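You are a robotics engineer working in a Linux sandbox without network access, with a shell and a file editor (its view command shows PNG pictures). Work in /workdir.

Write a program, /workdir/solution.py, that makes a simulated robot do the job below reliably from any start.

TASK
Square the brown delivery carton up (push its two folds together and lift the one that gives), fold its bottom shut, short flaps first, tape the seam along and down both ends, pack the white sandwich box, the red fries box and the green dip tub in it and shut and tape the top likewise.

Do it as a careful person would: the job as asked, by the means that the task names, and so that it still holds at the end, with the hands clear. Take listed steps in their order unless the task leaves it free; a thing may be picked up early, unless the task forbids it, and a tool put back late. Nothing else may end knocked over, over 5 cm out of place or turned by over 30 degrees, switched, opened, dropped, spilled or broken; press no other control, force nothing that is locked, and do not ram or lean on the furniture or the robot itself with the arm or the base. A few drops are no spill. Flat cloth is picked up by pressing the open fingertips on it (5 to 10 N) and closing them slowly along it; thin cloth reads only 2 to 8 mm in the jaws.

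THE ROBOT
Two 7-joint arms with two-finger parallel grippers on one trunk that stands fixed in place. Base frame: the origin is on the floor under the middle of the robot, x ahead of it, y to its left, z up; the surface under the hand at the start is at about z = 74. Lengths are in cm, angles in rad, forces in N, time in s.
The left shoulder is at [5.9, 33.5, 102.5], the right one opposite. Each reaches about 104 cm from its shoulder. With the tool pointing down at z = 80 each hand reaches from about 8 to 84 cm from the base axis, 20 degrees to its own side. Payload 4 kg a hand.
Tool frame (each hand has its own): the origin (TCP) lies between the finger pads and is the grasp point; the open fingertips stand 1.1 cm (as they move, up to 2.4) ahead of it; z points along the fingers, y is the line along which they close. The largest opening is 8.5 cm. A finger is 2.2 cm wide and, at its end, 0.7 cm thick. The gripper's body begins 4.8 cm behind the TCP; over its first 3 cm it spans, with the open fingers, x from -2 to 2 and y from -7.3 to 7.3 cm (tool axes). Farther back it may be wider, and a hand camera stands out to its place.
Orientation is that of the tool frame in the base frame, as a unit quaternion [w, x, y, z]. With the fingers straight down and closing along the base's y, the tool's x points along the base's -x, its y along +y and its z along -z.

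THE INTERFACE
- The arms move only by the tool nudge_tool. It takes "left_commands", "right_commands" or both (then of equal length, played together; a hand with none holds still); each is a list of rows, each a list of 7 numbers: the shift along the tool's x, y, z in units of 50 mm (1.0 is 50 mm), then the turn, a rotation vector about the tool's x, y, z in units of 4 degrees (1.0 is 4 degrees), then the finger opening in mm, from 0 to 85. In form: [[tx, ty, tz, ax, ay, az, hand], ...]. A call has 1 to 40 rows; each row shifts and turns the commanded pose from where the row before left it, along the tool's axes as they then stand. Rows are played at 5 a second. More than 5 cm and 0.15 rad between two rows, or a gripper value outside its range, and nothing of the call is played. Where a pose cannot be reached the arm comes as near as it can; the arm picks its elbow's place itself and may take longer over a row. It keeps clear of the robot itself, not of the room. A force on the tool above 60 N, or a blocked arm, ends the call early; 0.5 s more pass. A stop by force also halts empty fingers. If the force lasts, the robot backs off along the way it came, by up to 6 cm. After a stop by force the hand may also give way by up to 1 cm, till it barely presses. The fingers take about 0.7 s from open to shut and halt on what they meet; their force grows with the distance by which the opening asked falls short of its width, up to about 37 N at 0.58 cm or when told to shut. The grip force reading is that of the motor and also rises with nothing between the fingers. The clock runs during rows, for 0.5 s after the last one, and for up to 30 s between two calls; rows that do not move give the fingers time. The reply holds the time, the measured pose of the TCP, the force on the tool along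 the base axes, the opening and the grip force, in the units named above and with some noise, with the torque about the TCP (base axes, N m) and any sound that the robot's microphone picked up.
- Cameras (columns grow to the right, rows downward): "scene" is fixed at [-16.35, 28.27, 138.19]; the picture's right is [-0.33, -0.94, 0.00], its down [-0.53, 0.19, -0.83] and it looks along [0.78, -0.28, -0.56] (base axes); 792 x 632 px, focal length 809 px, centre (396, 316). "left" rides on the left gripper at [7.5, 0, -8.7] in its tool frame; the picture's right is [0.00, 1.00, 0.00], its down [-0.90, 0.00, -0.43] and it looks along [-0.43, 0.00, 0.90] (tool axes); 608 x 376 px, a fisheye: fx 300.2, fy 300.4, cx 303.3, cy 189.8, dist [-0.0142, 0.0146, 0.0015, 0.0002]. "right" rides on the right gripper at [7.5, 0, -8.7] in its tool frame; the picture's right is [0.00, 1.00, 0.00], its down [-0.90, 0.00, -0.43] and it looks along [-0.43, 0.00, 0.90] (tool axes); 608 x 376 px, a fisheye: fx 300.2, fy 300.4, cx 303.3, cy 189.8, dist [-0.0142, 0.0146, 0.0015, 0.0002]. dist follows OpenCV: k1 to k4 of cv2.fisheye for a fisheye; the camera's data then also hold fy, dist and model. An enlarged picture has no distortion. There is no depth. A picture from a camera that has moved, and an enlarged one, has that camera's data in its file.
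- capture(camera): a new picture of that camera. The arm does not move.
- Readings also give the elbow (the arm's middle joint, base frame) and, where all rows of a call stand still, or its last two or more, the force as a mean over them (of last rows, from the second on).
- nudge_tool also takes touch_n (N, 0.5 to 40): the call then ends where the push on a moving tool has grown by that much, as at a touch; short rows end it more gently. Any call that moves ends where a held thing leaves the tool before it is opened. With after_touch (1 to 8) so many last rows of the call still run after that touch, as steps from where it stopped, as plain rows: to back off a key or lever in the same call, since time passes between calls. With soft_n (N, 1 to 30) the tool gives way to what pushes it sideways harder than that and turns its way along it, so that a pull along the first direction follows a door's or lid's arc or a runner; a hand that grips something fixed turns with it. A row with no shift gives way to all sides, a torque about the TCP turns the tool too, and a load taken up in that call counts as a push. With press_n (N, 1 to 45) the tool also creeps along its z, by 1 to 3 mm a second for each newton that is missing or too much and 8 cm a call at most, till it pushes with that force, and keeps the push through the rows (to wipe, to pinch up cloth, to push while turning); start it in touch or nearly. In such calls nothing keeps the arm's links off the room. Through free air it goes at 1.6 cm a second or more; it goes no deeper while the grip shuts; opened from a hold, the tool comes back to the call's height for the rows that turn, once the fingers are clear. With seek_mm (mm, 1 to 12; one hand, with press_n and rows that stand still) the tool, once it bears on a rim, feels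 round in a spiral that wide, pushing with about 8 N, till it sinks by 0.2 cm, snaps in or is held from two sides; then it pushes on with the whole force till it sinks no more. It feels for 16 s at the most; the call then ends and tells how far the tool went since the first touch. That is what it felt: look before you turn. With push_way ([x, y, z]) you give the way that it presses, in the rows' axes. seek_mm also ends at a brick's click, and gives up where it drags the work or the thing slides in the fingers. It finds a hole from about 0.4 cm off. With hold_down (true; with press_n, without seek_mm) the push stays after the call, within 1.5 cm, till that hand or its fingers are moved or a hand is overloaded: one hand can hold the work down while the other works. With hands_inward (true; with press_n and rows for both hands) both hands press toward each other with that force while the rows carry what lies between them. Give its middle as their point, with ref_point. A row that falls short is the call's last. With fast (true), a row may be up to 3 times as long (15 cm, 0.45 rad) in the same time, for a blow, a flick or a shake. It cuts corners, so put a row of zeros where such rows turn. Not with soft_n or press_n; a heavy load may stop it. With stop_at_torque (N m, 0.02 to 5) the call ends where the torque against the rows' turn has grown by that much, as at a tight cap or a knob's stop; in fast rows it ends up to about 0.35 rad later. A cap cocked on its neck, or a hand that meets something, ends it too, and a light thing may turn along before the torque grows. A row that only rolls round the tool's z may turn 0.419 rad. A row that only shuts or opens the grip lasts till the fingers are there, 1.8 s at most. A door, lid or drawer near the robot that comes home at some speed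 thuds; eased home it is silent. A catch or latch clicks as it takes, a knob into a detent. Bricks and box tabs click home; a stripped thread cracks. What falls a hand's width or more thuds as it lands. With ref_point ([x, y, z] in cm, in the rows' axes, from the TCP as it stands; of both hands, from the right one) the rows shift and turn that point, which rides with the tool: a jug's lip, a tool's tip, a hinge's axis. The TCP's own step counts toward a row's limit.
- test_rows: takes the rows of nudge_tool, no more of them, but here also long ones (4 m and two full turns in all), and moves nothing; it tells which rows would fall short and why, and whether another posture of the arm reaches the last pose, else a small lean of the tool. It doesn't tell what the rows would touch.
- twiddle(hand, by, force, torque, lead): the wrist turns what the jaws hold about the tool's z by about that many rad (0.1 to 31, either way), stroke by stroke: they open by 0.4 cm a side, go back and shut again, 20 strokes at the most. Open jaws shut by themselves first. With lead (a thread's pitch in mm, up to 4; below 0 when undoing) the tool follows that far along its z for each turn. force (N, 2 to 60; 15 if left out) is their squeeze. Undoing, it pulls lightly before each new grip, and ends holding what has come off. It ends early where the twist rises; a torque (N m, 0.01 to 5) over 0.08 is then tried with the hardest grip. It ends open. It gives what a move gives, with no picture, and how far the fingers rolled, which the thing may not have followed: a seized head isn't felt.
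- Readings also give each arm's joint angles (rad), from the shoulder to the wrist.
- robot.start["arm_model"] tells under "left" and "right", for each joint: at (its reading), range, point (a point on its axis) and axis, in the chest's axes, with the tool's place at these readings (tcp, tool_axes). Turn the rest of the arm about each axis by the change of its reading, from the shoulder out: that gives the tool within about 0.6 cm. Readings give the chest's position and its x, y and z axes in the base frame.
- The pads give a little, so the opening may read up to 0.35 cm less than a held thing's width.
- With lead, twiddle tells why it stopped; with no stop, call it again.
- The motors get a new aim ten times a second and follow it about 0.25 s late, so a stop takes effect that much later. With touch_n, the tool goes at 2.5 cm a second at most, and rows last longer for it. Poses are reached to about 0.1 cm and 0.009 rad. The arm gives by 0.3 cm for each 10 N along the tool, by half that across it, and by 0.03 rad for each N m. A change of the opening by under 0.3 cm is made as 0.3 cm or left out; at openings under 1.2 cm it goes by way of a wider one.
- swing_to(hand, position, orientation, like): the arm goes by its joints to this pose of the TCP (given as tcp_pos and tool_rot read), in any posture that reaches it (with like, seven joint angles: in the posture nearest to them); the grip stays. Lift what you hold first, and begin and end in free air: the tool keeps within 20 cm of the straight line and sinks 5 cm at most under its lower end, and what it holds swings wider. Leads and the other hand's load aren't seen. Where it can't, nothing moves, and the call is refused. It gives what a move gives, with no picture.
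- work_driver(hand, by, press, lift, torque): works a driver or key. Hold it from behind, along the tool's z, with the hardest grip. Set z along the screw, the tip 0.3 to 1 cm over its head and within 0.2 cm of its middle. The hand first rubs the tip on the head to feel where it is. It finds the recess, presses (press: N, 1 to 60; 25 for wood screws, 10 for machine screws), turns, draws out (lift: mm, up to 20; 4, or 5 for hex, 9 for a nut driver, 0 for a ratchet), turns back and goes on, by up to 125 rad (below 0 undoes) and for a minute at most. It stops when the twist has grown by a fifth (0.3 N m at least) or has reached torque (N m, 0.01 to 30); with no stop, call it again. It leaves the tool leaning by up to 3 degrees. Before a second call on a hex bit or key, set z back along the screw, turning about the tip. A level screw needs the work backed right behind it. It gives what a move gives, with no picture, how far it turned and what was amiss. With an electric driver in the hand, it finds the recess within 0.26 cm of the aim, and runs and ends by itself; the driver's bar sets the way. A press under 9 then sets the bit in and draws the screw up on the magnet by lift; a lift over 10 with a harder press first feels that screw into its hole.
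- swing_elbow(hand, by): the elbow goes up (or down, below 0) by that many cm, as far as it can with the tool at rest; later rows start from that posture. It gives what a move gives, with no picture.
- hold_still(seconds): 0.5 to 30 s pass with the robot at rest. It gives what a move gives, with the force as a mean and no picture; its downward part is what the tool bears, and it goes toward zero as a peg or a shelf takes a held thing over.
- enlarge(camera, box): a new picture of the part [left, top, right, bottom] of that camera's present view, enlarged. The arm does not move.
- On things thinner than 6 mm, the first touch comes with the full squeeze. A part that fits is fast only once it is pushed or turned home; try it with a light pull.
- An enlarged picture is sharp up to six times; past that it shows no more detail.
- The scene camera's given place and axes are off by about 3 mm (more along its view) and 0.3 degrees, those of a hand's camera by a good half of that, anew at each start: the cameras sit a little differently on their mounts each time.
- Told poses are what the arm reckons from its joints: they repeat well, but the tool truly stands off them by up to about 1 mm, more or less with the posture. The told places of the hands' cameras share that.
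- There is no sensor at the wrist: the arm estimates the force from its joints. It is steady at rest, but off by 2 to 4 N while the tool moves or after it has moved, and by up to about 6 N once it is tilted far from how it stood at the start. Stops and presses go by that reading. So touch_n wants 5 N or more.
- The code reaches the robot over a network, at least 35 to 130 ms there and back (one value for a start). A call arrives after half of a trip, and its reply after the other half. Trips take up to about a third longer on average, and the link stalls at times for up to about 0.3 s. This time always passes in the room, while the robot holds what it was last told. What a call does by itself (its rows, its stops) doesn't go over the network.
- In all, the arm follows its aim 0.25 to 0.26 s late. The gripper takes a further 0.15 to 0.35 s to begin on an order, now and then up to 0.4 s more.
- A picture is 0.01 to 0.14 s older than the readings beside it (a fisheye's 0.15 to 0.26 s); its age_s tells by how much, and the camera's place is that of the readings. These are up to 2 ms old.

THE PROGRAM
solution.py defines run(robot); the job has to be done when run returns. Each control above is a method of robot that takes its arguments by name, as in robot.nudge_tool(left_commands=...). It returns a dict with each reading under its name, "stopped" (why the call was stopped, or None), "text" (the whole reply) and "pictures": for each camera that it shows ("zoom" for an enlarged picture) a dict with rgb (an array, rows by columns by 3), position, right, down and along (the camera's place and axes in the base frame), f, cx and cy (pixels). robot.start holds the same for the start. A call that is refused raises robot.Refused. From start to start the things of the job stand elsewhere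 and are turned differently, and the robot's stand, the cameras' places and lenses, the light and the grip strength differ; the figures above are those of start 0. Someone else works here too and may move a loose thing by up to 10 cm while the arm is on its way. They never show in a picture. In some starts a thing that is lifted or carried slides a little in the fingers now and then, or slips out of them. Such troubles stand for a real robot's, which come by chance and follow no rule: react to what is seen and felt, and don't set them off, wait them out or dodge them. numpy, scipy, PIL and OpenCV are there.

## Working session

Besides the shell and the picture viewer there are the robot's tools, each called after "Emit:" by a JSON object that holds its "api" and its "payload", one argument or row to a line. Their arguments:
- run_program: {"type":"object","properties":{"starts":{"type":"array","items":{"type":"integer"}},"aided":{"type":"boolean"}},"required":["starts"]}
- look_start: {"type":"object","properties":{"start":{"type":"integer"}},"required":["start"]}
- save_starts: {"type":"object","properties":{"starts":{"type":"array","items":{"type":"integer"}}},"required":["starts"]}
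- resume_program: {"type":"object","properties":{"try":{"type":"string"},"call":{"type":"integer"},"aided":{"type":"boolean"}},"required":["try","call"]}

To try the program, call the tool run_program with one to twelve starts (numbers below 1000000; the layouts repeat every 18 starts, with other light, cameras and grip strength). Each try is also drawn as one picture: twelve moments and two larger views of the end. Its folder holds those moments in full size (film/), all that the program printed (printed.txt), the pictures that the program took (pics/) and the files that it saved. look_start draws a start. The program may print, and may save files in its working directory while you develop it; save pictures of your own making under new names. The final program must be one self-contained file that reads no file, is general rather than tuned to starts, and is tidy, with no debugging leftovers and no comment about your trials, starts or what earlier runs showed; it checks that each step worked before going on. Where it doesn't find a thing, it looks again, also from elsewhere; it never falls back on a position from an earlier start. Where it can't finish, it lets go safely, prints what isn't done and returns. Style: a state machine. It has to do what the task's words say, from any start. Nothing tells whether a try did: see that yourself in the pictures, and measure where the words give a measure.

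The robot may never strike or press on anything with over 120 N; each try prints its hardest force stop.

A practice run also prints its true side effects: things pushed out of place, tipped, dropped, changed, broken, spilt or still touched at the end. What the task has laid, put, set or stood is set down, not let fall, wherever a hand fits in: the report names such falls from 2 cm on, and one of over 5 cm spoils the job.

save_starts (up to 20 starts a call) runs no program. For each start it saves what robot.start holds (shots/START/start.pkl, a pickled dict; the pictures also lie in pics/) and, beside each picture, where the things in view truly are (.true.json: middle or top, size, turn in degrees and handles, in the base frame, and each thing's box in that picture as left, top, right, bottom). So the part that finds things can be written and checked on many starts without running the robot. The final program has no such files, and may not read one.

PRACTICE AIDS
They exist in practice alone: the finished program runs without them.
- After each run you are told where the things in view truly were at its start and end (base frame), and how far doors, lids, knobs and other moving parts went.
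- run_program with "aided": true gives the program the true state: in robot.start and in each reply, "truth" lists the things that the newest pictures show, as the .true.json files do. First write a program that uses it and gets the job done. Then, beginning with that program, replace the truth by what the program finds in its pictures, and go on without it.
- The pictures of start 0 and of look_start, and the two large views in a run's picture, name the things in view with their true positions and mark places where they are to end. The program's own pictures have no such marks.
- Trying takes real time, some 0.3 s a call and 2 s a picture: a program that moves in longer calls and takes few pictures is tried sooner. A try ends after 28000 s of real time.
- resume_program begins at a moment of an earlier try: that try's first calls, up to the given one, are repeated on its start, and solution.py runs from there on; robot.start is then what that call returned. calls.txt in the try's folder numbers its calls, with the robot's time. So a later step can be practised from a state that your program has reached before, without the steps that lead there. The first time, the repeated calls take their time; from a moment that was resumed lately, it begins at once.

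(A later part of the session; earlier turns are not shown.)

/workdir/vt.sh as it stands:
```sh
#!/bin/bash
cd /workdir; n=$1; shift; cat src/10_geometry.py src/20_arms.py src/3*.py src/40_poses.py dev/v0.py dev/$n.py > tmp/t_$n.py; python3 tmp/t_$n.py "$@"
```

Emit:
{"api": "run_program", "payload": {
  "starts": [0,2,3,6,7,8,9,11,13,14,15,16],
  "aided": true
}}

```text
start 0: the program ran to its end; ended at 913 s after 436 calls; force stops 0; side effects: none; picture: runs/028_start0/film.png
truly, at the start (base frame, cm): brown delivery carton middle [59.9, -4.4, 74.2], turned -61.0 degrees; white sandwich box middle [51.8, 20.3, 77.3], turned -159.0 degrees; brown delivery carton inside top [56.0, -6.5, 82.8], turned -61.0 degrees; red fries box middle [48.7, 29.2, 77.2], turned -164.0 degrees; green dip tub middle [45.8, 37.7, 77.1], turned -161.0 degrees; brown delivery carton front bottom flap middle [51.7, -8.9, 74.2], turned to 0.0 degrees (shut 90.0, open 0.0); brown delivery carton back bottom flap middle [60.0, -23.8, 75.2], turned to 0.0 degrees (shut 90.0, open 0.0); brown delivery carton left bottom flap middle [50.3, -5.7, 74.9], turned to 0.0 degrees (shut 90.0, open 0.0); black order board middle [48.9, 28.8, 74.6], turned -161.0 degrees; brown delivery carton back wall middle [68.2, -19.2, 75.2], turned to 178.0 degrees (shut 90.0, open 0.0); brown delivery carton left wall middle [58.2, -1.3, 74.9], turned to 2.0 degrees (shut 90.0, open 0.0); brown delivery carton front top flap middle [68.1, 0.2, 74.2], turned to 0.0 degrees (shut 90.0, open 0.0); brown delivery carton left top flap middle [66.0, 3.1, 74.9], turned to 0.0 degrees (shut 90.0, open 0.0); brown delivery carton back top flap middle [76.4, -14.6, 75.2], turned to 0.0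 degrees (shut 90.0, open 0.0)
truly, at the end (base frame, cm): brown delivery carton middle [58.6, -18.4, 87.6], turned -62.0 degrees; white sandwich box middle [52.9, 21.7, 77.3], turned -160.0 degrees; brown delivery carton inside top [66.2, -14.2, 92.1], turned -62.0 degrees; red fries box middle [48.8, 29.3, 77.2], turned -164.0 degrees; green dip tub middle [45.8, 37.8, 77.1], turned -161.0 degrees; brown delivery carton right bottom flap middle [70.0, -21.2, 92.3], turned to 90.0 degrees (shut 90.0, open 0.0); brown delivery carton right wall middle [72.0, -25.0, 87.6], turned to 89.7 degrees (shut 90.0, open 0.0); brown delivery carton left bottom flap middle [62.5, -7.3, 92.3], turned to 90.0 degrees (shut 90.0, open 0.0); brown delivery carton left wall middle [60.5, -3.5, 87.6], turned to 89.7 degrees (shut 90.0, open 0.0); brown delivery carton front bottom flap middle [62.4, -16.3, 92.7], turned to 90.2 degrees (shut 90.0, open 0.0); brown delivery carton back bottom flap middle [70.1, -12.2, 92.7], turned to 90.3 degrees (shut 90.0, open 0.0); brown delivery carton right top flap middle [72.0, -25.0, 78.7], turned to -0.0 degrees (shut 90.0, open 0.0); brown delivery carton back wall middle [73.9, -10.2, 87.6], turned to 90.3 degrees (shut 90.0, open 0.0); brown delivery carton left top flap middle [60.5, -3.5, 78.7], turned to -0.0 degrees (shut 90.0, open 0.0); brown delivery carton front top flap middle [58.5, -18.4, 78.3], turned to -0.4 degrees (shut 90.0, open 0.0); red tape gun middle [89.3, -30.7, 76.9], turned 34.0 degrees
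truly, parts that move: brown delivery carton front bottom flap turns from 90 (shut) to 0 (open) degrees: 0 at the start, 0 to 90.3 on the way, 90.2 at the end; brown delivery carton back bottom flap turns from 90 (shut) to 0 (open) degrees: 0 at the start, -0.1 to 90.3 on the way, 90.3 at the end; brown delivery carton left bottom flap turns from 90 (shut) to 0 (open) degrees: 0 at the start, 0 to 130.2 on the way, 90 at the end; brown delivery carton back wall turns from 90 (shut) to 0 (open) degrees: 178 at the start, 45 to 178 on the way, 90.3 at the end; brown delivery carton left wall turns from 90 (shut) to 0 (open) degrees: 2 at the start, 2 to 135 on the way, 89.7 at the end; brown delivery carton front top flap turns from 90 (shut) to 0 (open) degrees: 0 at the start, -2.5 to 1.2 on the way, -0.4 at the end; brown delivery carton left top flap turns from 90 (shut) to 0 (open) degrees: 0 at the start, 0 to 0 on the way, -0 at the end; brown delivery carton back top flap turns from 90 (shut) to 0 (open) degrees: 0 at the start, -0.4 to 3.5 on the way, 1.5 at the end
inspect: the tape does not cover the seam and both ends
inspect: the tape does not cover the seam and both ends
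inspect: the tape does not cover the seam and both ends
inspect: the tape does not cover the seam and both ends
Not done: taping its bottom, packing it, taping its top

start 2: the program ran to its end; ended at 958 s after 476 calls; force stops 0; side effects: none; picture: runs/028_start2/film.png
truly, at the start (base frame, cm): brown delivery carton middle [62.6, -1.9, 74.2], turned -48.0 degrees; white sandwich box middle [60.5, 31.4, 77.3], turned -74.0 degrees; brown delivery carton inside top [59.3, -4.9, 82.8], turned -48.0 degrees; red fries box middle [51.3, 29.0, 77.2], turned -79.0 degrees; green dip tub middle [42.6, 26.7, 77.1], turned -76.0 degrees; black order board middle [51.8, 29.1, 74.6], turned -76.0 degrees; brown delivery carton left bottom flap middle [53.5, -5.2, 74.9], turned to 0.0 degrees (shut 90.0, open 0.0); brown delivery carton front bottom flap middle [55.6, -8.1, 74.2], turned to 0.0 degrees (shut 90.0, open 0.0); brown delivery carton left wall middle [60.3, 0.7, 74.9], turned to 2.0 degrees (shut 90.0, open 0.0); brown delivery carton back bottom flap middle [66.8, -20.8, 75.2], turned to 0.0 degrees (shut 90.0, open 0.0); brown delivery carton back wall middle [73.9, -14.6, 75.2], turned to 178.0 degrees (shut 90.0, open 0.0); brown delivery carton left top flap middle [67.0, 6.7, 74.9], turned to 0.0 degrees (shut 90.0, open 0.0)
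truly, at the end (base frame, cm): brown delivery carton middle [76.0, -6.1, 79.2], turned -64.0 degrees; black order board middle [51.8, 29.2, 74.6], turned -76.0 degrees
truly, parts that move: brown delivery carton left bottom flap turns from 90 (shut) to 0 (open) degrees: 0 at the start, 0 to 127.6 on the way, 89.7 at the end; brown delivery carton front bottom flap turns from 90 (shut) to 0 (open) degrees: 0 at the start, -0.4 to 90.3 on the way, 90 at the end; brown delivery carton left wall turns from 90 (shut) to 0 (open) degrees: 2 at the start, 2 to 135 on the way, 89.9 at the end; brown delivery carton back bottom flap turns from 90 (shut) to 0 (open) degrees: 0 at the start, 0 to 90.3 on the way, 90 at the end; brown delivery carton back wall turns from 90 (shut) to 0 (open) degrees: 178 at the start, 45 to 178 on the way, 90.1 at the end; brown delivery carton left top flap turns from 90 (shut) to 0 (open) degrees: 0 at the start, 0 to 117.5 on the way, 90 at the end; brown delivery carton back top flap turns from 90 (shut) to 0 (open) degrees: 0 at the start, -0.1 to 90.3 on the way, 90 at the end; brown delivery carton front top flap turns from 90 (shut) to 0 (open) degrees: 0 at the start, -0.9 to 90.3 on the way, 90.3 at the end
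tape: the right arm does not get there
back_off: the right arm does not get there
tape: it found no way there; nothing moved
The carton is packed and taped.

start 3: the program ran to its end; ended at 1203 s after 644 calls; force stops 0; side effects: none; picture: runs/028_start3/film.png
truly, at the start (base frame, cm): brown delivery carton middle [60.7, 1.3, 74.2], turned -44.0 degrees; white sandwich box middle [46.4, 18.7, 77.3], turned -130.0 degrees; brown delivery carton inside top [57.6, -1.9, 82.8], turned -44.0 degrees; red fries box middle [39.4, 25.1, 77.2], turned -135.0 degrees; green dip tub middle [32.7, 31.1, 77.1], turned -132.0 degrees; brown delivery carton left bottom flap middle [51.9, -2.7, 74.9], turned to 0.0 degrees (shut 90.0, open 0.0); brown delivery carton front bottom flap middle [54.2, -5.4, 74.2], turned to 0.0 degrees (shut 90.0, open 0.0); black order board middle [39.7, 24.7, 74.6], turned -132.0 degrees; brown delivery carton left wall middle [58.2, 3.8, 74.9], turned to 2.0 degrees (shut 90.0, open 0.0); brown delivery carton back bottom flap middle [66.3, -17.3, 75.2], turned to 0.0 degrees (shut 90.0, open 0.0); brown delivery carton left top flap middle [64.5, 10.2, 74.9], turned to 0.0 degrees (shut 90.0, open 0.0); brown delivery carton right bottom flap middle [69.1, -19.5, 74.5], turned to -0.0 degrees (shut 90.0, open 0.0); brown delivery carton back wall middle [72.9, -10.6, 75.2], turned to 178.0 degrees (shut 90.0, open 0.0); brown delivery carton front top flap middle [67.3, 8.0, 74.2], turned to 0.0 degrees (shut 90.0, open 0.0); brown delivery carton right wall middle [75.4, -13.0, 74.5], turned to 2.0 degrees (shut 90.0, open 0.0)
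truly, at the end (base frame, cm): brown delivery carton middle [75.5, -9.7, 79.2], turned -83.0 degrees; white sandwich box middle [66.5, -6.0, 76.9], turned -179.0 degrees; brown delivery carton inside top [66.9, -10.7, 74.8], turned -83.0 degrees; red fries box middle [67.0, -13.0, 76.6], turned -173.0 degrees; green dip tub middle [67.9, -18.8, 76.6], turned 83.0 degrees; red tape gun middle [91.7, -38.0, 76.9], turned 44.0 degrees; brown delivery carton front top flap middle [72.1, -10.1, 86.9], turned to 52.9 degrees (shut 90.0, open 0.0); brown delivery carton back top flap middle [61.6, -11.3, 86.9], turned to 52.9 degrees (shut 90.0, open 0.0); brown delivery carton left top flap middle [65.9, -2.9, 84.1], turned to 87.5 degrees (shut 90.0, open 0.0); brown delivery carton right top flap middle [67.8, -18.5, 84.1], turned to 87.5 degrees (shut 90.0, open 0.0); brown delivery carton left wall middle [65.4, 1.4, 79.2], turned to 89.9 degrees (shut 90.0, open 0.0); brown delivery carton back wall middle [58.2, -11.7, 79.2], turned to 90.1 degrees (shut 90.0, open 0.0); brown delivery carton front bottom flap middle [71.2, -10.2, 74.2], turned to 90.0 degrees (shut 90.0, open 0.0); brown delivery carton back bottom flap middle [62.5, -11.2, 74.2], turned to 90.0 degrees (shut 90.0, open 0.0); brown delivery carton right wall middle [68.3, -22.8, 79.2], turned to 89.9 degrees (shut 90.0, open 0.0); brown delivery carton right bottom flap middle [67.8, -18.5, 74.5], turned to 89.7 degrees (shut 90.0, open 0.0)
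truly, parts that move: brown delivery carton left bottom flap turns from 90 (shut) to 0 (open) degrees: 0 at the start, 0 to 130.5 on the way, 89.7 at the end; brown delivery carton front bottom flap turns from 90 (shut) to 0 (open) degrees: 0 at the start, 0 to 90.3 on the way, 90 at the end; brown delivery carton left wall turns from 90 (shut) to 0 (open) degrees: 2 at the start, 2 to 135 on the way, 89.9 at the end; brown delivery carton back bottom flap turns from 90 (shut) to 0 (open) degrees: 0 at the start, 0 to 90.3 on the way, 90 at the end; brown delivery carton left top flap turns from 90 (shut) to 0 (open) degrees: 0 at the start, 0 to 117.4 on the way, 87.5 at the end; brown delivery carton right bottom flap turns from 90 (shut) to 0 (open) degrees: -0 at the start, -0 to 126.3 on the way, 89.7 at the end; brown delivery carton back wall turns from 90 (shut) to 0 (open) degrees: 178 at the start, 45 to 178 on the way, 90.1 at the end; brown delivery carton front top flap turns from 90 (shut) to 0 (open) degrees: 0 at the start, -0.2 to 90.3 on the way, 52.9 at the end
survey: it found no way there; nothing moved
tape: the roller does not meet the carton
pack: the dip tub does not stay in one place
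tape: the right arm does not get there
tape: the roller does not meet the carton
tape: the roller does not meet the carton
tape: the roller does not meet the carton
Not done: taping its top

start 6: the program ran to its end; ended at 979 s after 514 calls; force stops 0; side effects: none; picture: runs/028_start6/film.png
truly, at the start (base frame, cm): brown delivery carton middle [63.8, -10.7, 74.2], turned -53.0 degrees; white sandwich box middle [59.2, 18.8, 77.3], turned -51.0 degrees; brown delivery carton inside top [60.3, -13.4, 82.8], turned -53.0 degrees; red fries box middle [51.7, 13.0, 77.2], turned -56.0 degrees; green dip tub middle [44.5, 7.6, 77.1], turned -53.0 degrees; black order board middle [52.1, 13.4, 74.6], turned -53.0 degrees; brown delivery carton left bottom flap middle [54.5, -13.2, 74.9], turned to 0.0 degrees (shut 90.0, open 0.0); brown delivery carton front bottom flap middle [56.3, -16.3, 74.2], turned to 0.0 degrees (shut 90.0, open 0.0); brown delivery carton back bottom flap middle [66.4, -29.9, 75.2], turned to 0.0 degrees (shut 90.0, open 0.0); brown delivery carton left wall middle [61.8, -7.9, 74.9], turned to 2.0 degrees (shut 90.0, open 0.0); brown delivery carton right bottom flap middle [68.8, -32.5, 74.5], turned to -0.0 degrees (shut 90.0, open 0.0); brown delivery carton left top flap middle [69.0, -2.5, 74.9], turned to 0.0 degrees (shut 90.0, open 0.0); brown delivery carton back wall middle [73.9, -24.4, 75.2], turned to 178.0 degrees (shut 90.0, open 0.0); brown delivery carton front top flap middle [71.4, -5.1, 74.2], turned to 0.0 degrees (shut 90.0, open 0.0); brown delivery carton right wall middle [76.1, -27.2, 74.5], turned to 2.0 degrees (shut 90.0, open 0.0); brown delivery carton back top flap middle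 [81.5, -18.8, 75.2], turned to 0.0 degrees (shut 90.0, open 0.0)
truly, at the end (base frame, cm): brown delivery carton middle [74.8, -11.9, 79.2], turned -65.0 degrees; brown delivery carton left top flap middle [63.6, -8.6, 83.9], turned to 90.0 degrees (shut 90.0, open 0.0); red tape gun middle [91.9, -33.8, 76.9], turned 48.0 degrees; brown delivery carton front top flap middle [70.9, -13.8, 84.3], turned to 90.3 degrees (shut 90.0, open 0.0); brown delivery carton back top flap middle [63.0, -17.5, 84.3], turned to 90.2 degrees (shut 90.0, open 0.0); brown delivery carton left wall middle [61.7, -4.7, 79.2], turned to 89.9 degrees (shut 90.0, open 0.0); brown delivery carton right top flap middle [70.4, -22.8, 83.9], turned to 90.0 degrees (shut 90.0, open 0.0); brown delivery carton back wall middle [59.1, -19.4, 79.2], turned to 90.1 degrees (shut 90.0, open 0.0); brown delivery carton right wall middle [72.2, -26.7, 79.2], turned to 89.9 degrees (shut 90.0, open 0.0); brown delivery carton front bottom flap middle [70.9, -13.8, 74.2], turned to 90.0 degrees (shut 90.0, open 0.0); brown delivery carton back bottom flap middle [63.0, -17.5, 74.2], turned to 90.0 degrees (shut 90.0, open 0.0); brown delivery carton right bottom flap middle [70.4, -22.8, 74.5], turned to 89.7 degrees (shut 90.0, open 0.0); black order board middle [52.1, 13.4, 74.6], turned -53.0 degrees; carton leaflet middle [100.2, 5.5, 87.3], turned -47.0 degrees
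truly, parts that move: brown delivery carton left bottom flap turns from 90 (shut) to 0 (open) degrees: 0 at the start, 0 to 129.8 on the way, 89.7 at the end; brown delivery carton front bottom flap turns from 90 (shut) to 0 (open) degrees: 0 at the start, 0 to 90.3 on the way, 90 at the end; brown delivery carton back bottom flap turns from 90 (shut) to 0 (open) degrees: 0 at the start, 0 to 90.3 on the way, 90 at the end; brown delivery carton left wall turns from 90 (shut) to 0 (open) degrees: 2 at the start, 2 to 135 on the way, 89.9 at the end; brown delivery carton right bottom flap turns from 90 (shut) to 0 (open) degrees: -0 at the start, -0 to 128.6 on the way, 89.7 at the end; brown delivery carton left top flap turns from 90 (shut) to 0 (open) degrees: 0 at the start, 0 to 117.6 on the way, 90 at the end; brown delivery carton back wall turns from 90 (shut) to 0 (open) degrees: 178 at the start, 45 to 178 on the way, 90.1 at the end; brown delivery carton front top flap turns from 90 (shut) to 0 (open) degrees: 0 at the start, -0.3 to 90.3 on the way, 90.3 at the end
pack: the dip tub does not stay in one place
tape: the right arm does not get there
tape: the roller does not meet the carton
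tape: the roller does not meet the carton
tape: the roller does not meet the carton
Not done: taping its top

start 7: the program ran to its end; ended at 346 s after 163 calls; force stops 0; side effects: none; picture: runs/028_start7/film.png
truly, at the start (base frame, cm): brown delivery carton middle [60.8, -15.5, 74.2], turned -100.0 degrees; white sandwich box middle [87.9, 13.3, 77.3], turned -89.0 degrees; brown delivery carton inside top [56.4, -14.8, 82.8], turned -100.0 degrees; red fries box middle [78.4, 13.5, 77.2], turned -94.0 degrees; green dip tub middle [69.4, 13.7, 77.1], turned -91.0 degrees; brown delivery carton back bottom flap middle [48.6, -30.6, 75.2], turned to 0.0 degrees (shut 90.0, open 0.0); brown delivery carton right bottom flap middle [48.4, -34.2, 74.5], turned to -0.0 degrees (shut 90.0, open 0.0); brown delivery carton back wall middle [57.8, -32.3, 75.2], turned to 178.0 degrees (shut 90.0, open 0.0); brown delivery carton front bottom flap middle [51.5, -13.9, 74.2], turned to 0.0 degrees (shut 90.0, open 0.0); brown delivery carton left bottom flap middle [52.5, -10.5, 74.9], turned to 0.0 degrees (shut 90.0, open 0.0); brown delivery carton right wall middle [57.2, -35.8, 74.5], turned to 2.0 degrees (shut 90.0, open 0.0); brown delivery carton left wall middle [61.4, -12.1, 74.9], turned to 2.0 degrees (shut 90.0, open 0.0); brown delivery carton back top flap middle [67.1, -33.9, 75.2], turned to 0.0 degrees (shut 90.0, open 0.0); brown delivery carton right top flap middle [66.1, -37.3, 74.5], turned to -0.0 degrees (shut 90.0, open 0.0); brown delivery carton front top flap middle [70.0, -17.2, 74.2], turned to 0.0 degrees (shut 90.0, open 0.0); brown delivery carton left top flap middle [70.3, -13.6, 74.9], turned to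 0.0 degrees (shut 90.0, open 0.0)
truly, at the end (base frame, cm): brown delivery carton middle [54.3, -23.4, 87.6], turned -67.0 degrees; white sandwich box middle [87.9, 13.3, 77.3], turned -89.0 degrees; brown delivery carton inside top [62.3, -19.9, 92.1], turned -67.0 degrees; red fries box middle [78.4, 13.6, 77.2], turned -94.0 degrees; green dip tub middle [69.4, 13.7, 77.1], turned -91.0 degrees; brown delivery carton back bottom flap middle [67.7, -17.7, 96.0], turned to 40.0 degrees (shut 90.0, open 0.0); brown delivery carton left bottom flap middle [59.1, -12.8, 92.6], turned to 86.9 degrees (shut 90.0, open 0.0); brown delivery carton front bottom flap middle [56.8, -22.3, 96.0], turned to 39.6 degrees (shut 90.0, open 0.0); red tape gun middle [80.6, -60.3, 76.9], turned 89.0 degrees; brown delivery carton right wall middle [67.2, -31.1, 87.6], turned to 89.4 degrees (shut 90.0, open 0.0); brown delivery carton left wall middle [57.4, -8.8, 87.6], turned to 89.4 degrees (shut 90.0, open 0.0); brown delivery carton right bottom flap middle [65.5, -27.2, 92.5], turned to 87.0 degrees (shut 90.0, open 0.0); brown delivery carton back wall middle [70.3, -16.6, 87.6], turned to 90.6 degrees (shut 90.0, open 0.0); brown delivery carton right top flap middle [67.1, -31.1, 78.7], turned to -0.0 degrees (shut 90.0, open 0.0)
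truly, parts that move: brown delivery carton back bottom flap turns from 90 (shut) to 0 (open) degrees: 0 at the start, -0.2 to 74.5 on the way, 40 at the end; brown delivery carton right bottom flap turns from 90 (shut) to 0 (open) degrees: -0 at the start, -0 to 128.7 on the way, 87 at the end; brown delivery carton back wall turns from 90 (shut) to 0 (open) degrees: 178 at the start, 45 to 178 on the way, 90.6 at the end; brown delivery carton front bottom flap turns from 90 (shut) to 0 (open) degrees: 0 at the start, -0.2 to 74.5 on the way, 39.6 at the end; brown delivery carton left bottom flap turns from 90 (shut) to 0 (open) degrees: 0 at the start, 0 to 129.2 on the way, 86.9 at the end; brown delivery carton right wall turns from 90 (shut) to 0 (open) degrees: 2 at the start, 2 to 135 on the way, 89.4 at the end; brown delivery carton left wall turns from 90 (shut) to 0 (open) degrees: 2 at the start, 2 to 135 on the way, 89.4 at the end; brown delivery carton back top flap turns from 90 (shut) to 0 (open) degrees: 0 at the start, 0 to 0.7 on the way, 0.2 at the end
tape: the tape gun slipped out of the fingers
fetch_gun: the right arm does not get there
fetch_gun: the right arm does not get there
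fetch_gun: the right arm does not get there
fetch_gun: the right arm does not get there
Not done: taping its bottom, packing it, taping its top

start 8: the program ran to its end; ended at 850 s after 403 calls; force stops 0; side effects: none; picture: runs/028_start8/film.png
truly, at the start (base frame, cm): brown delivery carton middle [60.6, -10.1, 74.2], turned -53.0 degrees; white sandwich box middle [52.6, 12.3, 77.3], turned -135.0 degrees; brown delivery carton inside top [57.0, -12.8, 82.8], turned -53.0 degrees; red fries box middle [46.1, 19.2, 77.2], turned -140.0 degrees; green dip tub middle [40.0, 25.8, 77.1], turned -137.0 degrees; brown delivery carton front bottom flap middle [53.0, -15.7, 74.2], turned to 0.0 degrees (shut 90.0, open 0.0); brown delivery carton left bottom flap middle [51.2, -12.7, 74.9], turned to 0.0 degrees (shut 90.0, open 0.0); brown delivery carton back bottom flap middle [63.1, -29.4, 75.2], turned to 0.0 degrees (shut 90.0, open 0.0); brown delivery carton left wall middle [58.5, -7.3, 74.9], turned to 2.0 degrees (shut 90.0, open 0.0); black order board middle [46.5, 18.9, 74.6], turned -137.0 degrees; brown delivery carton right bottom flap middle [65.6, -31.9, 74.5], turned to -0.0 degrees (shut 90.0, open 0.0); brown delivery carton back wall middle [70.7, -23.8, 75.2], turned to 178.0 degrees (shut 90.0, open 0.0); brown delivery carton right wall middle [72.8, -26.6, 74.5], turned to 2.0 degrees (shut 90.0, open 0.0); brown delivery carton left top flap middle [65.7, -1.9, 74.9], turned to 0.0 degrees (shut 90.0, open 0.0); brown delivery carton front top flap middle [68.1, -4.5, 74.2], turned to 0.0 degrees (shut 90.0, open 0.0); brown delivery carton back top flap middle [78.2, -18.2, 75.2], turned to 0.0 degrees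 (shut 90.0, open 0.0)
truly, at the end (base frame, cm): brown delivery carton middle [72.4, -16.3, 79.2], turned -67.0 degrees; tower sandwich leaflet middle [41.3, 78.0, 118.3], turned -45.0 degrees; roller grill leaflet middle [41.3, 78.0, 87.3], turned -45.0 degrees; brown delivery carton back top flap middle [60.5, -21.5, 84.3], turned to 90.0 degrees (shut 90.0, open 0.0); brown delivery carton back wall middle [56.5, -23.2, 79.2], turned to 90.2 degrees (shut 90.0, open 0.0); brown delivery carton right top flap middle [67.6, -27.0, 83.9], turned to 90.0 degrees (shut 90.0, open 0.0); brown delivery carton right wall middle [69.3, -31.0, 79.2], turned to 89.8 degrees (shut 90.0, open 0.0)
truly, parts that move: brown delivery carton front bottom flap turns from 90 (shut) to 0 (open) degrees: 0 at the start, 0 to 90.3 on the way, 90 at the end; brown delivery carton left bottom flap turns from 90 (shut) to 0 (open) degrees: 0 at the start, 0 to 129.1 on the way, 89.7 at the end; brown delivery carton back bottom flap turns from 90 (shut) to 0 (open) degrees: 0 at the start, -0.1 to 90.3 on the way, 90 at the end; brown delivery carton left wall turns from 90 (shut) to 0 (open) degrees: 2 at the start, 2 to 135 on the way, 89.8 at the end; brown delivery carton right bottom flap turns from 90 (shut) to 0 (open) degrees: -0 at the start, -0 to 126.9 on the way, 89.7 at the end; brown delivery carton back wall turns from 90 (shut) to 0 (open) degrees: 178 at the start, 45 to 178 on the way, 90.2 at the end; brown delivery carton right wall turns from 90 (shut) to 0 (open) degrees: 2 at the start, 2 to 135 on the way, 89.8 at the end; brown delivery carton left top flap turns from 90 (shut) to 0 (open) degrees: 0 at the start, 0 to 117.9 on the way, 90 at the end
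The carton is packed and taped.

start 9: the program ran to its end; ended at 983 s after 500 calls; force stops 0; side effects: none; picture: runs/028_start9/film.png
truly, at the start (base frame, cm): brown delivery carton middle [67.9, -21.5, 74.2], turned -101.0 degrees; white sandwich box middle [75.4, 18.4, 77.3], turned 15.0 degrees; brown delivery carton inside top [63.5, -20.7, 82.8], turned -101.0 degrees; red fries box middle [77.5, 9.2, 77.2], turned 10.0 degrees; green dip tub middle [79.6, 0.4, 77.1], turned 13.0 degrees; brown delivery carton back bottom flap middle [55.5, -36.4, 75.2], turned to 0.0 degrees (shut 90.0, open 0.0); brown delivery carton front bottom flap middle [58.7, -19.7, 74.2], turned to 0.0 degrees (shut 90.0, open 0.0); brown delivery carton left bottom flap middle [59.8, -16.4, 74.9], turned to 0.0 degrees (shut 90.0, open 0.0); brown delivery carton back wall middle [64.7, -38.2, 75.2], turned to 178.0 degrees (shut 90.0, open 0.0); brown delivery carton left wall middle [68.6, -18.1, 74.9], turned to 2.0 degrees (shut 90.0, open 0.0); brown delivery carton back top flap middle [73.9, -40.0, 75.2], turned to 0.0 degrees (shut 90.0, open 0.0)
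truly, at the end (base frame, cm): brown delivery carton middle [70.1, -20.1, 79.2], turned -68.0 degrees; brown delivery carton back top flap middle [58.1, -25.0, 84.3], turned to 90.0 degrees (shut 90.0, open 0.0); brown delivery carton right top flap middle [65.0, -30.7, 83.9], turned to 90.0 degrees (shut 90.0, open 0.0); brown delivery carton back wall middle [54.0, -26.6, 79.2], turned to 90.6 degrees (shut 90.0, open 0.0); brown delivery carton right wall middle [66.6, -34.7, 79.2], turned to 89.4 degrees (shut 90.0, open 0.0); brown delivery carton front top flap middle [66.1, -21.7, 84.3], turned to 90.3 degrees (shut 90.0, open 0.0); brown delivery carton left top flap middle [59.2, -16.0, 83.9], turned to 90.0 degrees (shut 90.0, open 0.0)
truly, parts that move: brown delivery carton back bottom flap turns from 90 (shut) to 0 (open) degrees: 0 at the start, -0.1 to 90.3 on the way, 90 at the end; brown delivery carton front bottom flap turns from 90 (shut) to 0 (open) degrees: 0 at the start, 0 to 90.3 on the way, 90 at the end; brown delivery carton left bottom flap turns from 90 (shut) to 0 (open) degrees: 0 at the start, 0 to 128.3 on the way, 89.7 at the end; brown delivery carton back wall turns from 90 (shut) to 0 (open) degrees: 178 at the start, 45 to 178 on the way, 90.6 at the end; brown delivery carton left wall turns from 90 (shut) to 0 (open) degrees: 2 at the start, 2 to 135 on the way, 89.4 at the end; brown delivery carton back top flap turns from 90 (shut) to 0 (open) degrees: 0 at the start, -0.1 to 90.3 on the way, 90 at the end; brown delivery carton left top flap turns from 90 (shut) to 0 (open) degrees: 0 at the start, 0 to 118.1 on the way, 90 at the end; brown delivery carton front top flap turns from 90 (shut) to 0 (open) degrees: 0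 at the start, -0.8 to 90.3 on the way, 90.3 at the end
tape: the roller does not meet the carton
tape: the roller does not meet the carton
The carton is packed and taped.

start 11: the program ran to its end; ended at 655 s after 343 calls; force stops 0; side effects: none; picture: runs/028_start11/film.png
truly, at the start (base frame, cm): brown delivery carton middle [64.5, -12.7, 74.2], turned -57.0 degrees; white sandwich box middle [45.7, 17.7, 77.3], turned 111.0 degrees; brown delivery carton inside top [60.7, -15.2, 82.8], turned -57.0 degrees; red fries box middle [54.7, 20.8, 77.2], turned 106.0 degrees; green dip tub middle [63.2, 23.7, 77.1], turned 109.0 degrees; black order board middle [54.2, 20.6, 74.6], turned 109.0 degrees; brown delivery carton left bottom flap middle [55.0, -14.7, 74.9], turned to 0.0 degrees (shut 90.0, open 0.0); brown delivery carton front bottom flap middle [56.6, -17.9, 74.2], turned to 0.0 degrees (shut 90.0, open 0.0); brown delivery carton left wall middle [62.5, -9.8, 74.9], turned to 2.0 degrees (shut 90.0, open 0.0); brown delivery carton back bottom flap middle [66.0, -32.1, 75.2], turned to 0.0 degrees (shut 90.0, open 0.0); brown delivery carton right bottom flap middle [68.2, -34.8, 74.5], turned to -0.0 degrees (shut 90.0, open 0.0); brown delivery carton back wall middle [73.8, -26.9, 75.2], turned to 178.0 degrees (shut 90.0, open 0.0); brown delivery carton left top flap middle [70.0, -4.9, 74.9], turned to 0.0 degrees (shut 90.0, open 0.0); brown delivery carton right wall middle [75.7, -29.9, 74.5], turned to 2.0 degrees (shut 90.0, open 0.0); brown delivery carton front top flap middle [72.3, -7.6, 74.2], turned to 0.0 degrees (shut 90.0, open 0.0); brown delivery carton back top flap middle [81.6, -21.8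, 75.2], turned to 0.0 degrees (shut 90.0, open 0.0)
truly, at the end (base frame, cm): brown delivery carton middle [73.2, -11.8, 79.2], turned -66.0 degrees; white sandwich box middle [63.4, -11.1, 76.9], turned 21.0 degrees; red fries box middle [66.2, -17.9, 76.6], turned 23.0 degrees; green dip tub middle [63.3, 23.7, 77.1], turned 109.0 degrees; black order board middle [54.2, 20.7, 74.6], turned 109.0 degrees; brown delivery carton left top flap middle [60.4, -4.1, 88.2], turned to -0.0 degrees (shut 90.0, open 0.0); brown delivery carton left wall middle [60.4, -4.1, 79.2], turned to 89.8 degrees (shut 90.0, open 0.0); tower sandwich leaflet middle [44.8, 81.6, 118.3], turned -45.0 degrees; brown delivery carton front top flap middle [73.2, -11.8, 88.6], turned to 0.4 degrees (shut 90.0, open 0.0); brown delivery carton left bottom flap middle [62.1, -8.1, 74.5], turned to 89.8 degrees (shut 90.0, open 0.0); carton leaflet middle [96.0, 9.2, 87.3], turned -41.0 degrees; brown delivery carton back top flap middle [57.3, -18.8, 88.6], turned to -1.2 degrees (shut 90.0, open 0.0); brown delivery carton front bottom flap middle [69.3, -13.5, 74.2], turned to 90.1 degrees (shut 90.0, open 0.0)
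truly, parts that move: brown delivery carton left bottom flap turns from 90 (shut) to 0 (open) degrees: 0 at the start, 0 to 127.3 on the way, 89.8 at the end; brown delivery carton front bottom flap turns from 90 (shut) to 0 (open) degrees: 0 at the start, -0.4 to 90.3 on the way, 90.1 at the end; brown delivery carton left wall turns from 90 (shut) to 0 (open) degrees: 2 at the start, 2 to 135 on the way, 89.8 at the end; brown delivery carton back bottom flap turns from 90 (shut) to 0 (open) degrees: 0 at the start, 0 to 90.3 on the way, 90.1 at the end; brown delivery carton right bottom flap turns from 90 (shut) to 0 (open) degrees: -0 at the start, -0 to 130 on the way, 89.8 at the end; brown delivery carton back wall turns from 90 (shut) to 0 (open) degrees: 178 at the start, 45 to 178 on the way, 90.2 at the end; brown delivery carton left top flap turns from 90 (shut) to 0 (open) degrees: 0 at the start, 0 to 0 on the way, -0 at the end; brown delivery carton right wall turns from 90 (shut) to 0 (open) degrees: 2 at the start, 2 to 135 on the way, 89.8 at the end
pack: the fingers missed the dip tub
pack: the fingers missed the dip tub
pack: the dip tub does not stay in one place
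pack: the fingers missed the dip tub
Not done: packing it, taping its top

start 13: the program ran to its end; ended at 808 s after 410 calls; force stops 0; side effects: none; picture: runs/028_start13/film.png
truly, at the start (base frame, cm): brown delivery carton middle [60.8, -13.4, 74.2], turned -45.0 degrees; white sandwich box middle [51.3, 15.2, 77.3], turned -43.0 degrees; brown delivery carton inside top [57.7, -16.6, 82.8], turned -45.0 degrees; red fries box middle [44.5, 8.5, 77.2], turned -48.0 degrees; green dip tub middle [38.2, 2.1, 77.1], turned -45.0 degrees; brown delivery carton back bottom flap middle [66.2, -32.1, 75.2], turned to 0.0 degrees (shut 90.0, open 0.0); brown delivery carton front bottom flap middle [54.2, -20.1, 74.2], turned to 0.0 degrees (shut 90.0, open 0.0); brown delivery carton left bottom flap middle [52.0, -17.3, 74.9], turned to 0.0 degrees (shut 90.0, open 0.0); brown delivery carton right bottom flap middle [68.9, -34.3, 74.5], turned to -0.0 degrees (shut 90.0, open 0.0); black order board middle [44.9, 8.8, 74.6], turned -45.0 degrees; brown delivery carton back wall middle [72.8, -25.4, 75.2], turned to 178.0 degrees (shut 90.0, open 0.0); brown delivery carton left wall middle [58.3, -11.0, 74.9], turned to 2.0 degrees (shut 90.0, open 0.0); brown delivery carton right wall middle [75.3, -27.9, 74.5], turned to 2.0 degrees (shut 90.0, open 0.0); brown delivery carton left top flap middle [64.7, -4.6, 74.9], turned to 0.0 degrees (shut 90.0, open 0.0); brown delivery carton back top flap middle [79.5, -18.8, 75.2], turned to 0.0 degrees (shut 90.0, open 0.0); brown delivery carton front top flap middle [67.4, -6.8, 74.2], turned to 0.0 degrees (shut 90.0, open 0.0)
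truly, at the end (base frame, cm): brown delivery carton middle [71.8, -16.1, 79.2], turned -64.0 degrees; white sandwich box middle [61.8, -15.3, 76.9], turned -158.0 degrees; brown delivery carton inside top [64.0, -19.9, 74.8], turned -64.0 degrees; red fries box middle [64.9, -21.7, 76.6], turned -154.0 degrees; green dip tub middle [38.2, 2.1, 77.1], turned -45.0 degrees; brown delivery carton left top flap middle [58.7, -8.9, 88.2], turned to -0.0 degrees (shut 90.0, open 0.0); black order board middle [44.9, 8.8, 74.6], turned -45.0 degrees; tower sandwich leaflet middle [41.3, 78.0, 118.3], turned -45.0 degrees; brown delivery carton left wall middle [58.7, -8.9, 79.2], turned to 89.7 degrees (shut 90.0, open 0.0); brown delivery carton back top flap middle [56.3, -23.7, 88.6], turned to 1.2 degrees (shut 90.0, open 0.0); brown delivery carton left bottom flap middle [60.6, -12.8, 74.5], turned to 89.8 degrees (shut 90.0, open 0.0); brown delivery carton back wall middle [56.2, -23.7, 79.2], turned to 90.3 degrees (shut 90.0, open 0.0); brown delivery carton front top flap middle [71.8, -16.1, 88.6], turned to -0.5 degrees (shut 90.0, open 0.0); brown delivery carton back bottom flap middle [60.1, -21.8, 74.2], turned to 90.1 degrees (shut 90.0, open 0.0); brown delivery carton front bottom flap middle [67.9, -18.0, 74.2], turned to 90.1 degrees (shut 90.0, open 0.0); roller grill leaflet middle [41.3, 78.0, 87.3], turned -45.0 degrees
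truly, parts that move: brown delivery carton back bottom flap turns from 90 (shut) to 0 (open) degrees: 0 at the start, 0 to 90.3 on the way, 90.1 at the end; brown delivery carton front bottom flap turns from 90 (shut) to 0 (open) degrees: 0 at the start, 0 to 90.3 on the way, 90.1 at the end; brown delivery carton left bottom flap turns from 90 (shut) to 0 (open) degrees: 0 at the start, 0 to 126.2 on the way, 89.8 at the end; brown delivery carton right bottom flap turns from 90 (shut) to 0 (open) degrees: -0 at the start, -0 to 130.7 on the way, 89.8 at the end; brown delivery carton back wall turns from 90 (shut) to 0 (open) degrees: 178 at the start, 45 to 178 on the way, 90.3 at the end; brown delivery carton left wall turns from 90 (shut) to 0 (open) degrees: 2 at the start, 2 to 135 on the way, 89.7 at the end; brown delivery carton right wall turns from 90 (shut) to 0 (open) degrees: 2 at the start, 2 to 93 on the way, 89.7 at the end; brown delivery carton left top flap turns from 90 (shut) to 0 (open) degrees: 0 at the start, 0 to 0 on the way, -0 at the end
pack: the dip tub does not stay in one place
pack: the dip tub does not stay in one place
pack: the dip tub does not stay in one place
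pack: the dip tub does not stay in one place
Not done: packing it, taping its top

start 14: the program ran to its end; ended at 1081 s after 539 calls; force stops 0; side effects: none; picture: runs/028_start14/film.png
truly, at the start (base frame, cm): brown delivery carton middle [63.5, -22.5, 74.2], turned -90.0 degrees; white sandwich box middle [79.0, 22.5, 77.3], turned 2.0 degrees; brown delivery carton inside top [59.0, -22.5, 82.8], turned -90.0 degrees; red fries box middle [79.0, 13.0, 77.2], turned -3.0 degrees; green dip tub middle [79.0, 4.0, 77.1], turned 0.0 degrees; brown delivery carton back bottom flap middle [54.1, -39.5, 75.2], turned to 0.0 degrees (shut 90.0, open 0.0); brown delivery carton back wall middle [63.5, -39.5, 75.2], turned to 178.0 degrees (shut 90.0, open 0.0); brown delivery carton front bottom flap middle [54.1, -22.5, 74.2], turned to 0.0 degrees (shut 90.0, open 0.0); brown delivery carton back top flap middle [72.9, -39.5, 75.2], turned to 0.0 degrees (shut 90.0, open 0.0); brown delivery carton left bottom flap middle [54.5, -19.0, 74.9], turned to 0.0 degrees (shut 90.0, open 0.0); brown delivery carton left wall middle [63.5, -19.0, 74.9], turned to 2.0 degrees (shut 90.0, open 0.0); brown delivery carton front top flap middle [72.9, -22.5, 74.2], turned to 0.0 degrees (shut 90.0, open 0.0); brown delivery carton left top flap middle [72.5, -19.0, 74.9], turned to 0.0 degrees (shut 90.0, open 0.0); red tape gun middle [67.5, -64.0, 76.9], turned 0.0 degrees; black order board middle [79.0, 13.5, 74.6], turned 0.0 degrees
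truly, at the end (base frame, cm): brown delivery carton middle [70.0, -20.0, 79.2], turned -68.0 degrees; brown delivery carton back top flap middle [58.0, -25.1, 84.3], turned to 90.0 degrees (shut 90.0, open 0.0); brown delivery carton right top flap middle [64.9, -30.7, 83.9], turned to 90.0 degrees (shut 90.0, open 0.0); brown delivery carton back wall middle [54.0, -26.7, 79.2], turned to 90.6 degrees (shut 90.0, open 0.0); brown delivery carton right wall middle [66.5, -34.7, 79.2], turned to 89.4 degrees (shut 90.0, open 0.0); brown delivery carton front top flap middle [66.0, -21.7, 84.3], turned to 90.3 degrees (shut 90.0, open 0.0); brown delivery carton left top flap middle [59.1, -16.0, 83.9], turned to 90.0 degrees (shut 90.0, open 0.0)
truly, parts that move: brown delivery carton back bottom flap turns from 90 (shut) to 0 (open) degrees: 0 at the start, -0.5 to 90.3 on the way, 90 at the end; brown delivery carton back wall turns from 90 (shut) to 0 (open) degrees: 178 at the start, 45 to 178 on the way, 90.6 at the end; brown delivery carton front bottom flap turns from 90 (shut) to 0 (open) degrees: 0 at the start, 0 to 90.3 on the way, 90 at the end; brown delivery carton back top flap turns from 90 (shut) to 0 (open) degrees: 0 at the start, -0.3 to 90.3 on the way, 90 at the end; brown delivery carton left bottom flap turns from 90 (shut) to 0 (open) degrees: 0 at the start, 0 to 130 on the way, 89.7 at the end; brown delivery carton left wall turns from 90 (shut) to 0 (open) degrees: 2 at the start, 2 to 135 on the way, 89.4 at the end; brown delivery carton front top flap turns from 90 (shut) to 0 (open) degrees: 0 at the start, -1.4 to 90.3 on the way, 90.3 at the end; brown delivery carton left top flap turns from 90 (shut) to 0 (open) degrees: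 0 at the start, 0 to 119 on the way, 90 at the end
tape: the roller does not meet the carton
pack: the fries box slipped out of the fingers
pack: the dip tub does not stay in one place
The carton is packed and taped.

start 15: the program ran to its end; ended at 986 s after 484 calls; force stops 0; side effects: none; picture: runs/028_start15/film.png
truly, at the start (base frame, cm): brown delivery carton middle [68.5, -17.5, 74.2], turned -90.0 degrees; white sandwich box middle [83.1, 7.1, 77.3], turned -122.0 degrees; brown delivery carton inside top [64.0, -17.5, 82.8], turned -90.0 degrees; red fries box middle [75.3, 12.5, 77.2], turned -127.0 degrees; green dip tub middle [67.9, 17.6, 77.1], turned -124.0 degrees; black order board middle [75.7, 12.2, 74.6], turned -124.0 degrees; brown delivery carton back bottom flap middle [59.1, -34.5, 75.2], turned to 0.0 degrees (shut 90.0, open 0.0); brown delivery carton front bottom flap middle [59.1, -17.5, 74.2], turned to 0.0 degrees (shut 90.0, open 0.0); brown delivery carton left bottom flap middle [59.5, -14.0, 74.9], turned to 0.0 degrees (shut 90.0, open 0.0); brown delivery carton right bottom flap middle [59.5, -38.0, 74.5], turned to -0.0 degrees (shut 90.0, open 0.0); brown delivery carton back wall middle [68.5, -34.5, 75.2], turned to 178.0 degrees (shut 90.0, open 0.0); brown delivery carton left wall middle [68.5, -14.0, 74.9], turned to 2.0 degrees (shut 90.0, open 0.0); brown delivery carton right wall middle [68.5, -38.0, 74.5], turned to 2.0 degrees (shut 90.0, open 0.0)
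truly, at the end (base frame, cm): brown delivery carton middle [74.8, -13.6, 79.2], turned -64.0 degrees; brown delivery carton back top flap middle [63.0, -19.3, 84.3], turned to 90.0 degrees (shut 90.0, open 0.0); brown delivery carton back wall middle [59.1, -21.1, 79.2], turned to 90.3 degrees (shut 90.0, open 0.0)
truly, parts that move: brown delivery carton back bottom flap turns from 90 (shut) to 0 (open) degrees: 0 at the start, 0 to 90.3 on the way, 90 at the end; brown delivery carton front bottom flap turns from 90 (shut) to 0 (open) degrees: 0 at the start, -0.1 to 90.3 on the way, 90 at the end; brown delivery carton left bottom flap turns from 90 (shut) to 0 (open) degrees: 0 at the start, 0 to 126.6 on the way, 89.7 at the end; brown delivery carton right bottom flap turns from 90 (shut) to 0 (open) degrees: -0 at the start, -0 to 129.6 on the way, 89.7 at the end; brown delivery carton back wall turns from 90 (shut) to 0 (open) degrees: 178 at the start, 45 to 178 on the way, 90.3 at the end; brown delivery carton left wall turns from 90 (shut) to 0 (open) degrees: 2 at the start, 2 to 135 on the way, 89.7 at the end; brown delivery carton right wall turns from 90 (shut) to 0 (open) degrees: 2 at the start, 2 to 135 on the way, 89.7 at the end; brown delivery carton left top flap turns from 90 (shut) to 0 (open) degrees: 0 at the start, -2.1 to 117.6 on the way, 90 at the end
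turn: the carton has not turned
The carton is packed and taped.

start 16: the program ran to its end; ended at 1088 s after 537 calls; force stops 1, the hardest at 64 N; side effects: red fries box was let fall 3 cm into its place; picture: runs/028_start16/film.png
truly, at the start (base frame, cm): brown delivery carton middle [60.8, -13.4, 74.2], turned -45.0 degrees; white sandwich box middle [44.3, 0.5, 77.3], turned -137.0 degrees; brown delivery carton inside top [57.7, -16.6, 82.8], turned -45.0 degrees; red fries box middle [38.1, 7.7, 77.2], turned -142.0 degrees; green dip tub middle [32.2, 14.4, 77.1], turned -139.0 degrees; brown delivery carton left bottom flap middle [52.0, -17.3, 74.9], turned to 0.0 degrees (shut 90.0, open 0.0); brown delivery carton front bottom flap middle [54.2, -20.1, 74.2], turned to 0.0 degrees (shut 90.0, open 0.0); black order board middle [38.4, 7.3, 74.6], turned -139.0 degrees; brown delivery carton back bottom flap middle [66.2, -32.1, 75.2], turned to 0.0 degrees (shut 90.0, open 0.0); brown delivery carton left wall middle [58.3, -11.0, 74.9], turned to 2.0 degrees (shut 90.0, open 0.0); brown delivery carton left top flap middle [64.7, -4.6, 74.9], turned to 0.0 degrees (shut 90.0, open 0.0); brown delivery carton back wall middle [72.8, -25.5, 75.2], turned to 178.0 degrees (shut 90.0, open 0.0); brown delivery carton front top flap middle [67.4, -6.8, 74.2], turned to 0.0 degrees (shut 90.0, open 0.0); brown delivery carton back top flap middle [79.5, -18.8, 75.2], turned to 0.0 degrees (shut 90.0, open 0.0)
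truly, at the end (base frame, cm): brown delivery carton middle [70.6, -11.1, 79.3], turned -55.0 degrees; white sandwich box middle [61.2, -13.0, 76.9], turned -143.0 degrees; brown delivery carton inside top [63.5, -16.1, 74.8], turned -55.0 degrees; red fries box middle [64.2, -17.8, 76.6], turned -143.0 degrees; green dip tub middle [68.6, -23.0, 77.1], turned 79.0 degrees; brown delivery carton front top flap middle [68.3, -12.7, 87.6], turned to 40.4 degrees (shut 90.0, open 0.0); brown delivery carton left top flap middle [59.0, -9.7, 84.2], turned to 86.4 degrees (shut 90.0, open 0.0); brown delivery carton back top flap middle [58.6, -19.5, 87.6], turned to 39.7 degrees (shut 90.0, open 0.0); brown delivery carton left wall middle [56.5, -6.1, 79.3], turned to 90.0 degrees (shut 90.0, open 0.0); brown delivery carton right top flap middle [68.0, -22.5, 84.2], turned to 86.5 degrees (shut 90.0, open 0.0); brown delivery carton back wall middle [56.4, -21.1, 79.2], turned to 90.0 degrees (shut 90.0, open 0.0); brown delivery carton left bottom flap middle [59.0, -9.7, 74.6], turned to 89.7 degrees (shut 90.0, open 0.0); brown delivery carton right wall middle [70.5, -26.1, 79.3], turned to 90.0 degrees (shut 90.0, open 0.0); red tape gun middle [89.3, -62.2, 76.7], turned 156.0 degrees; brown delivery carton right bottom flap middle [68.0, -22.5, 74.6], turned to 89.7 degrees (shut 90.0, open 0.0); black order board middle [38.4, 7.3, 74.6], turned -139.0 degrees
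truly, parts that move: brown delivery carton left bottom flap turns from 90 (shut) to 0 (open) degrees: 0 at the start, 0 to 128.3 on the way, 89.7 at the end; brown delivery carton front bottom flap turns from 90 (shut) to 0 (open) degrees: 0 at the start, 0 to 90.3 on the way, 89.9 at the end; brown delivery carton back bottom flap turns from 90 (shut) to 0 (open) degrees: 0 at the start, 0 to 90.3 on the way, 89.9 at the end; brown delivery carton left wall turns from 90 (shut) to 0 (open) degrees: 2 at the start, 2 to 135 on the way, 90 at the end; brown delivery carton left top flap turns from 90 (shut) to 0 (open) degrees: 0 at the start, 0 to 112.2 on the way, 86.4 at the end; brown delivery carton back wall turns from 90 (shut) to 0 (open) degrees: 178 at the start, 45 to 178 on the way, 90 at the end; brown delivery carton front top flap turns from 90 (shut) to 0 (open) degrees: 0 at the start, -1.7 to 74.5 on the way, 40.4 at the end; brown delivery carton back top flap turns from 90 (shut) to 0 (open) degrees: 0 at the start, -0.1 to 74.1 on the way, 39.7 at the end
square: an arm was stopped: stopped in row 11 (left hand): the force on the tool passed its limit at 64 N (the readings are from after the stop); the commanded pose is now the measured one
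tape: the roller does not meet the carton
tape: the roller does not meet the carton
pack: the sandwich box slipped out of the fingers
tape: the tape gun slipped out of the fingers
fetch_gun: the tape gun is not to be seen
fetch_gun: the tape gun is not to be seen
fetch_gun: the tape gun is not to be seen
fetch_gun: the tape gun is not to be seen
Not done: taping its top
```

```bash
cd /workdir
./vt.sh v7 runs/028_start0/look*taped.pkl runs/028_start{2,8,9}/look*taped.pkl; grep -h "see taped" runs/028_start*/log.txt | sort | uniq -c
```

```text
      4    see taped  False WRONG True  0.1s
     15    see taped  True  0.1s
```

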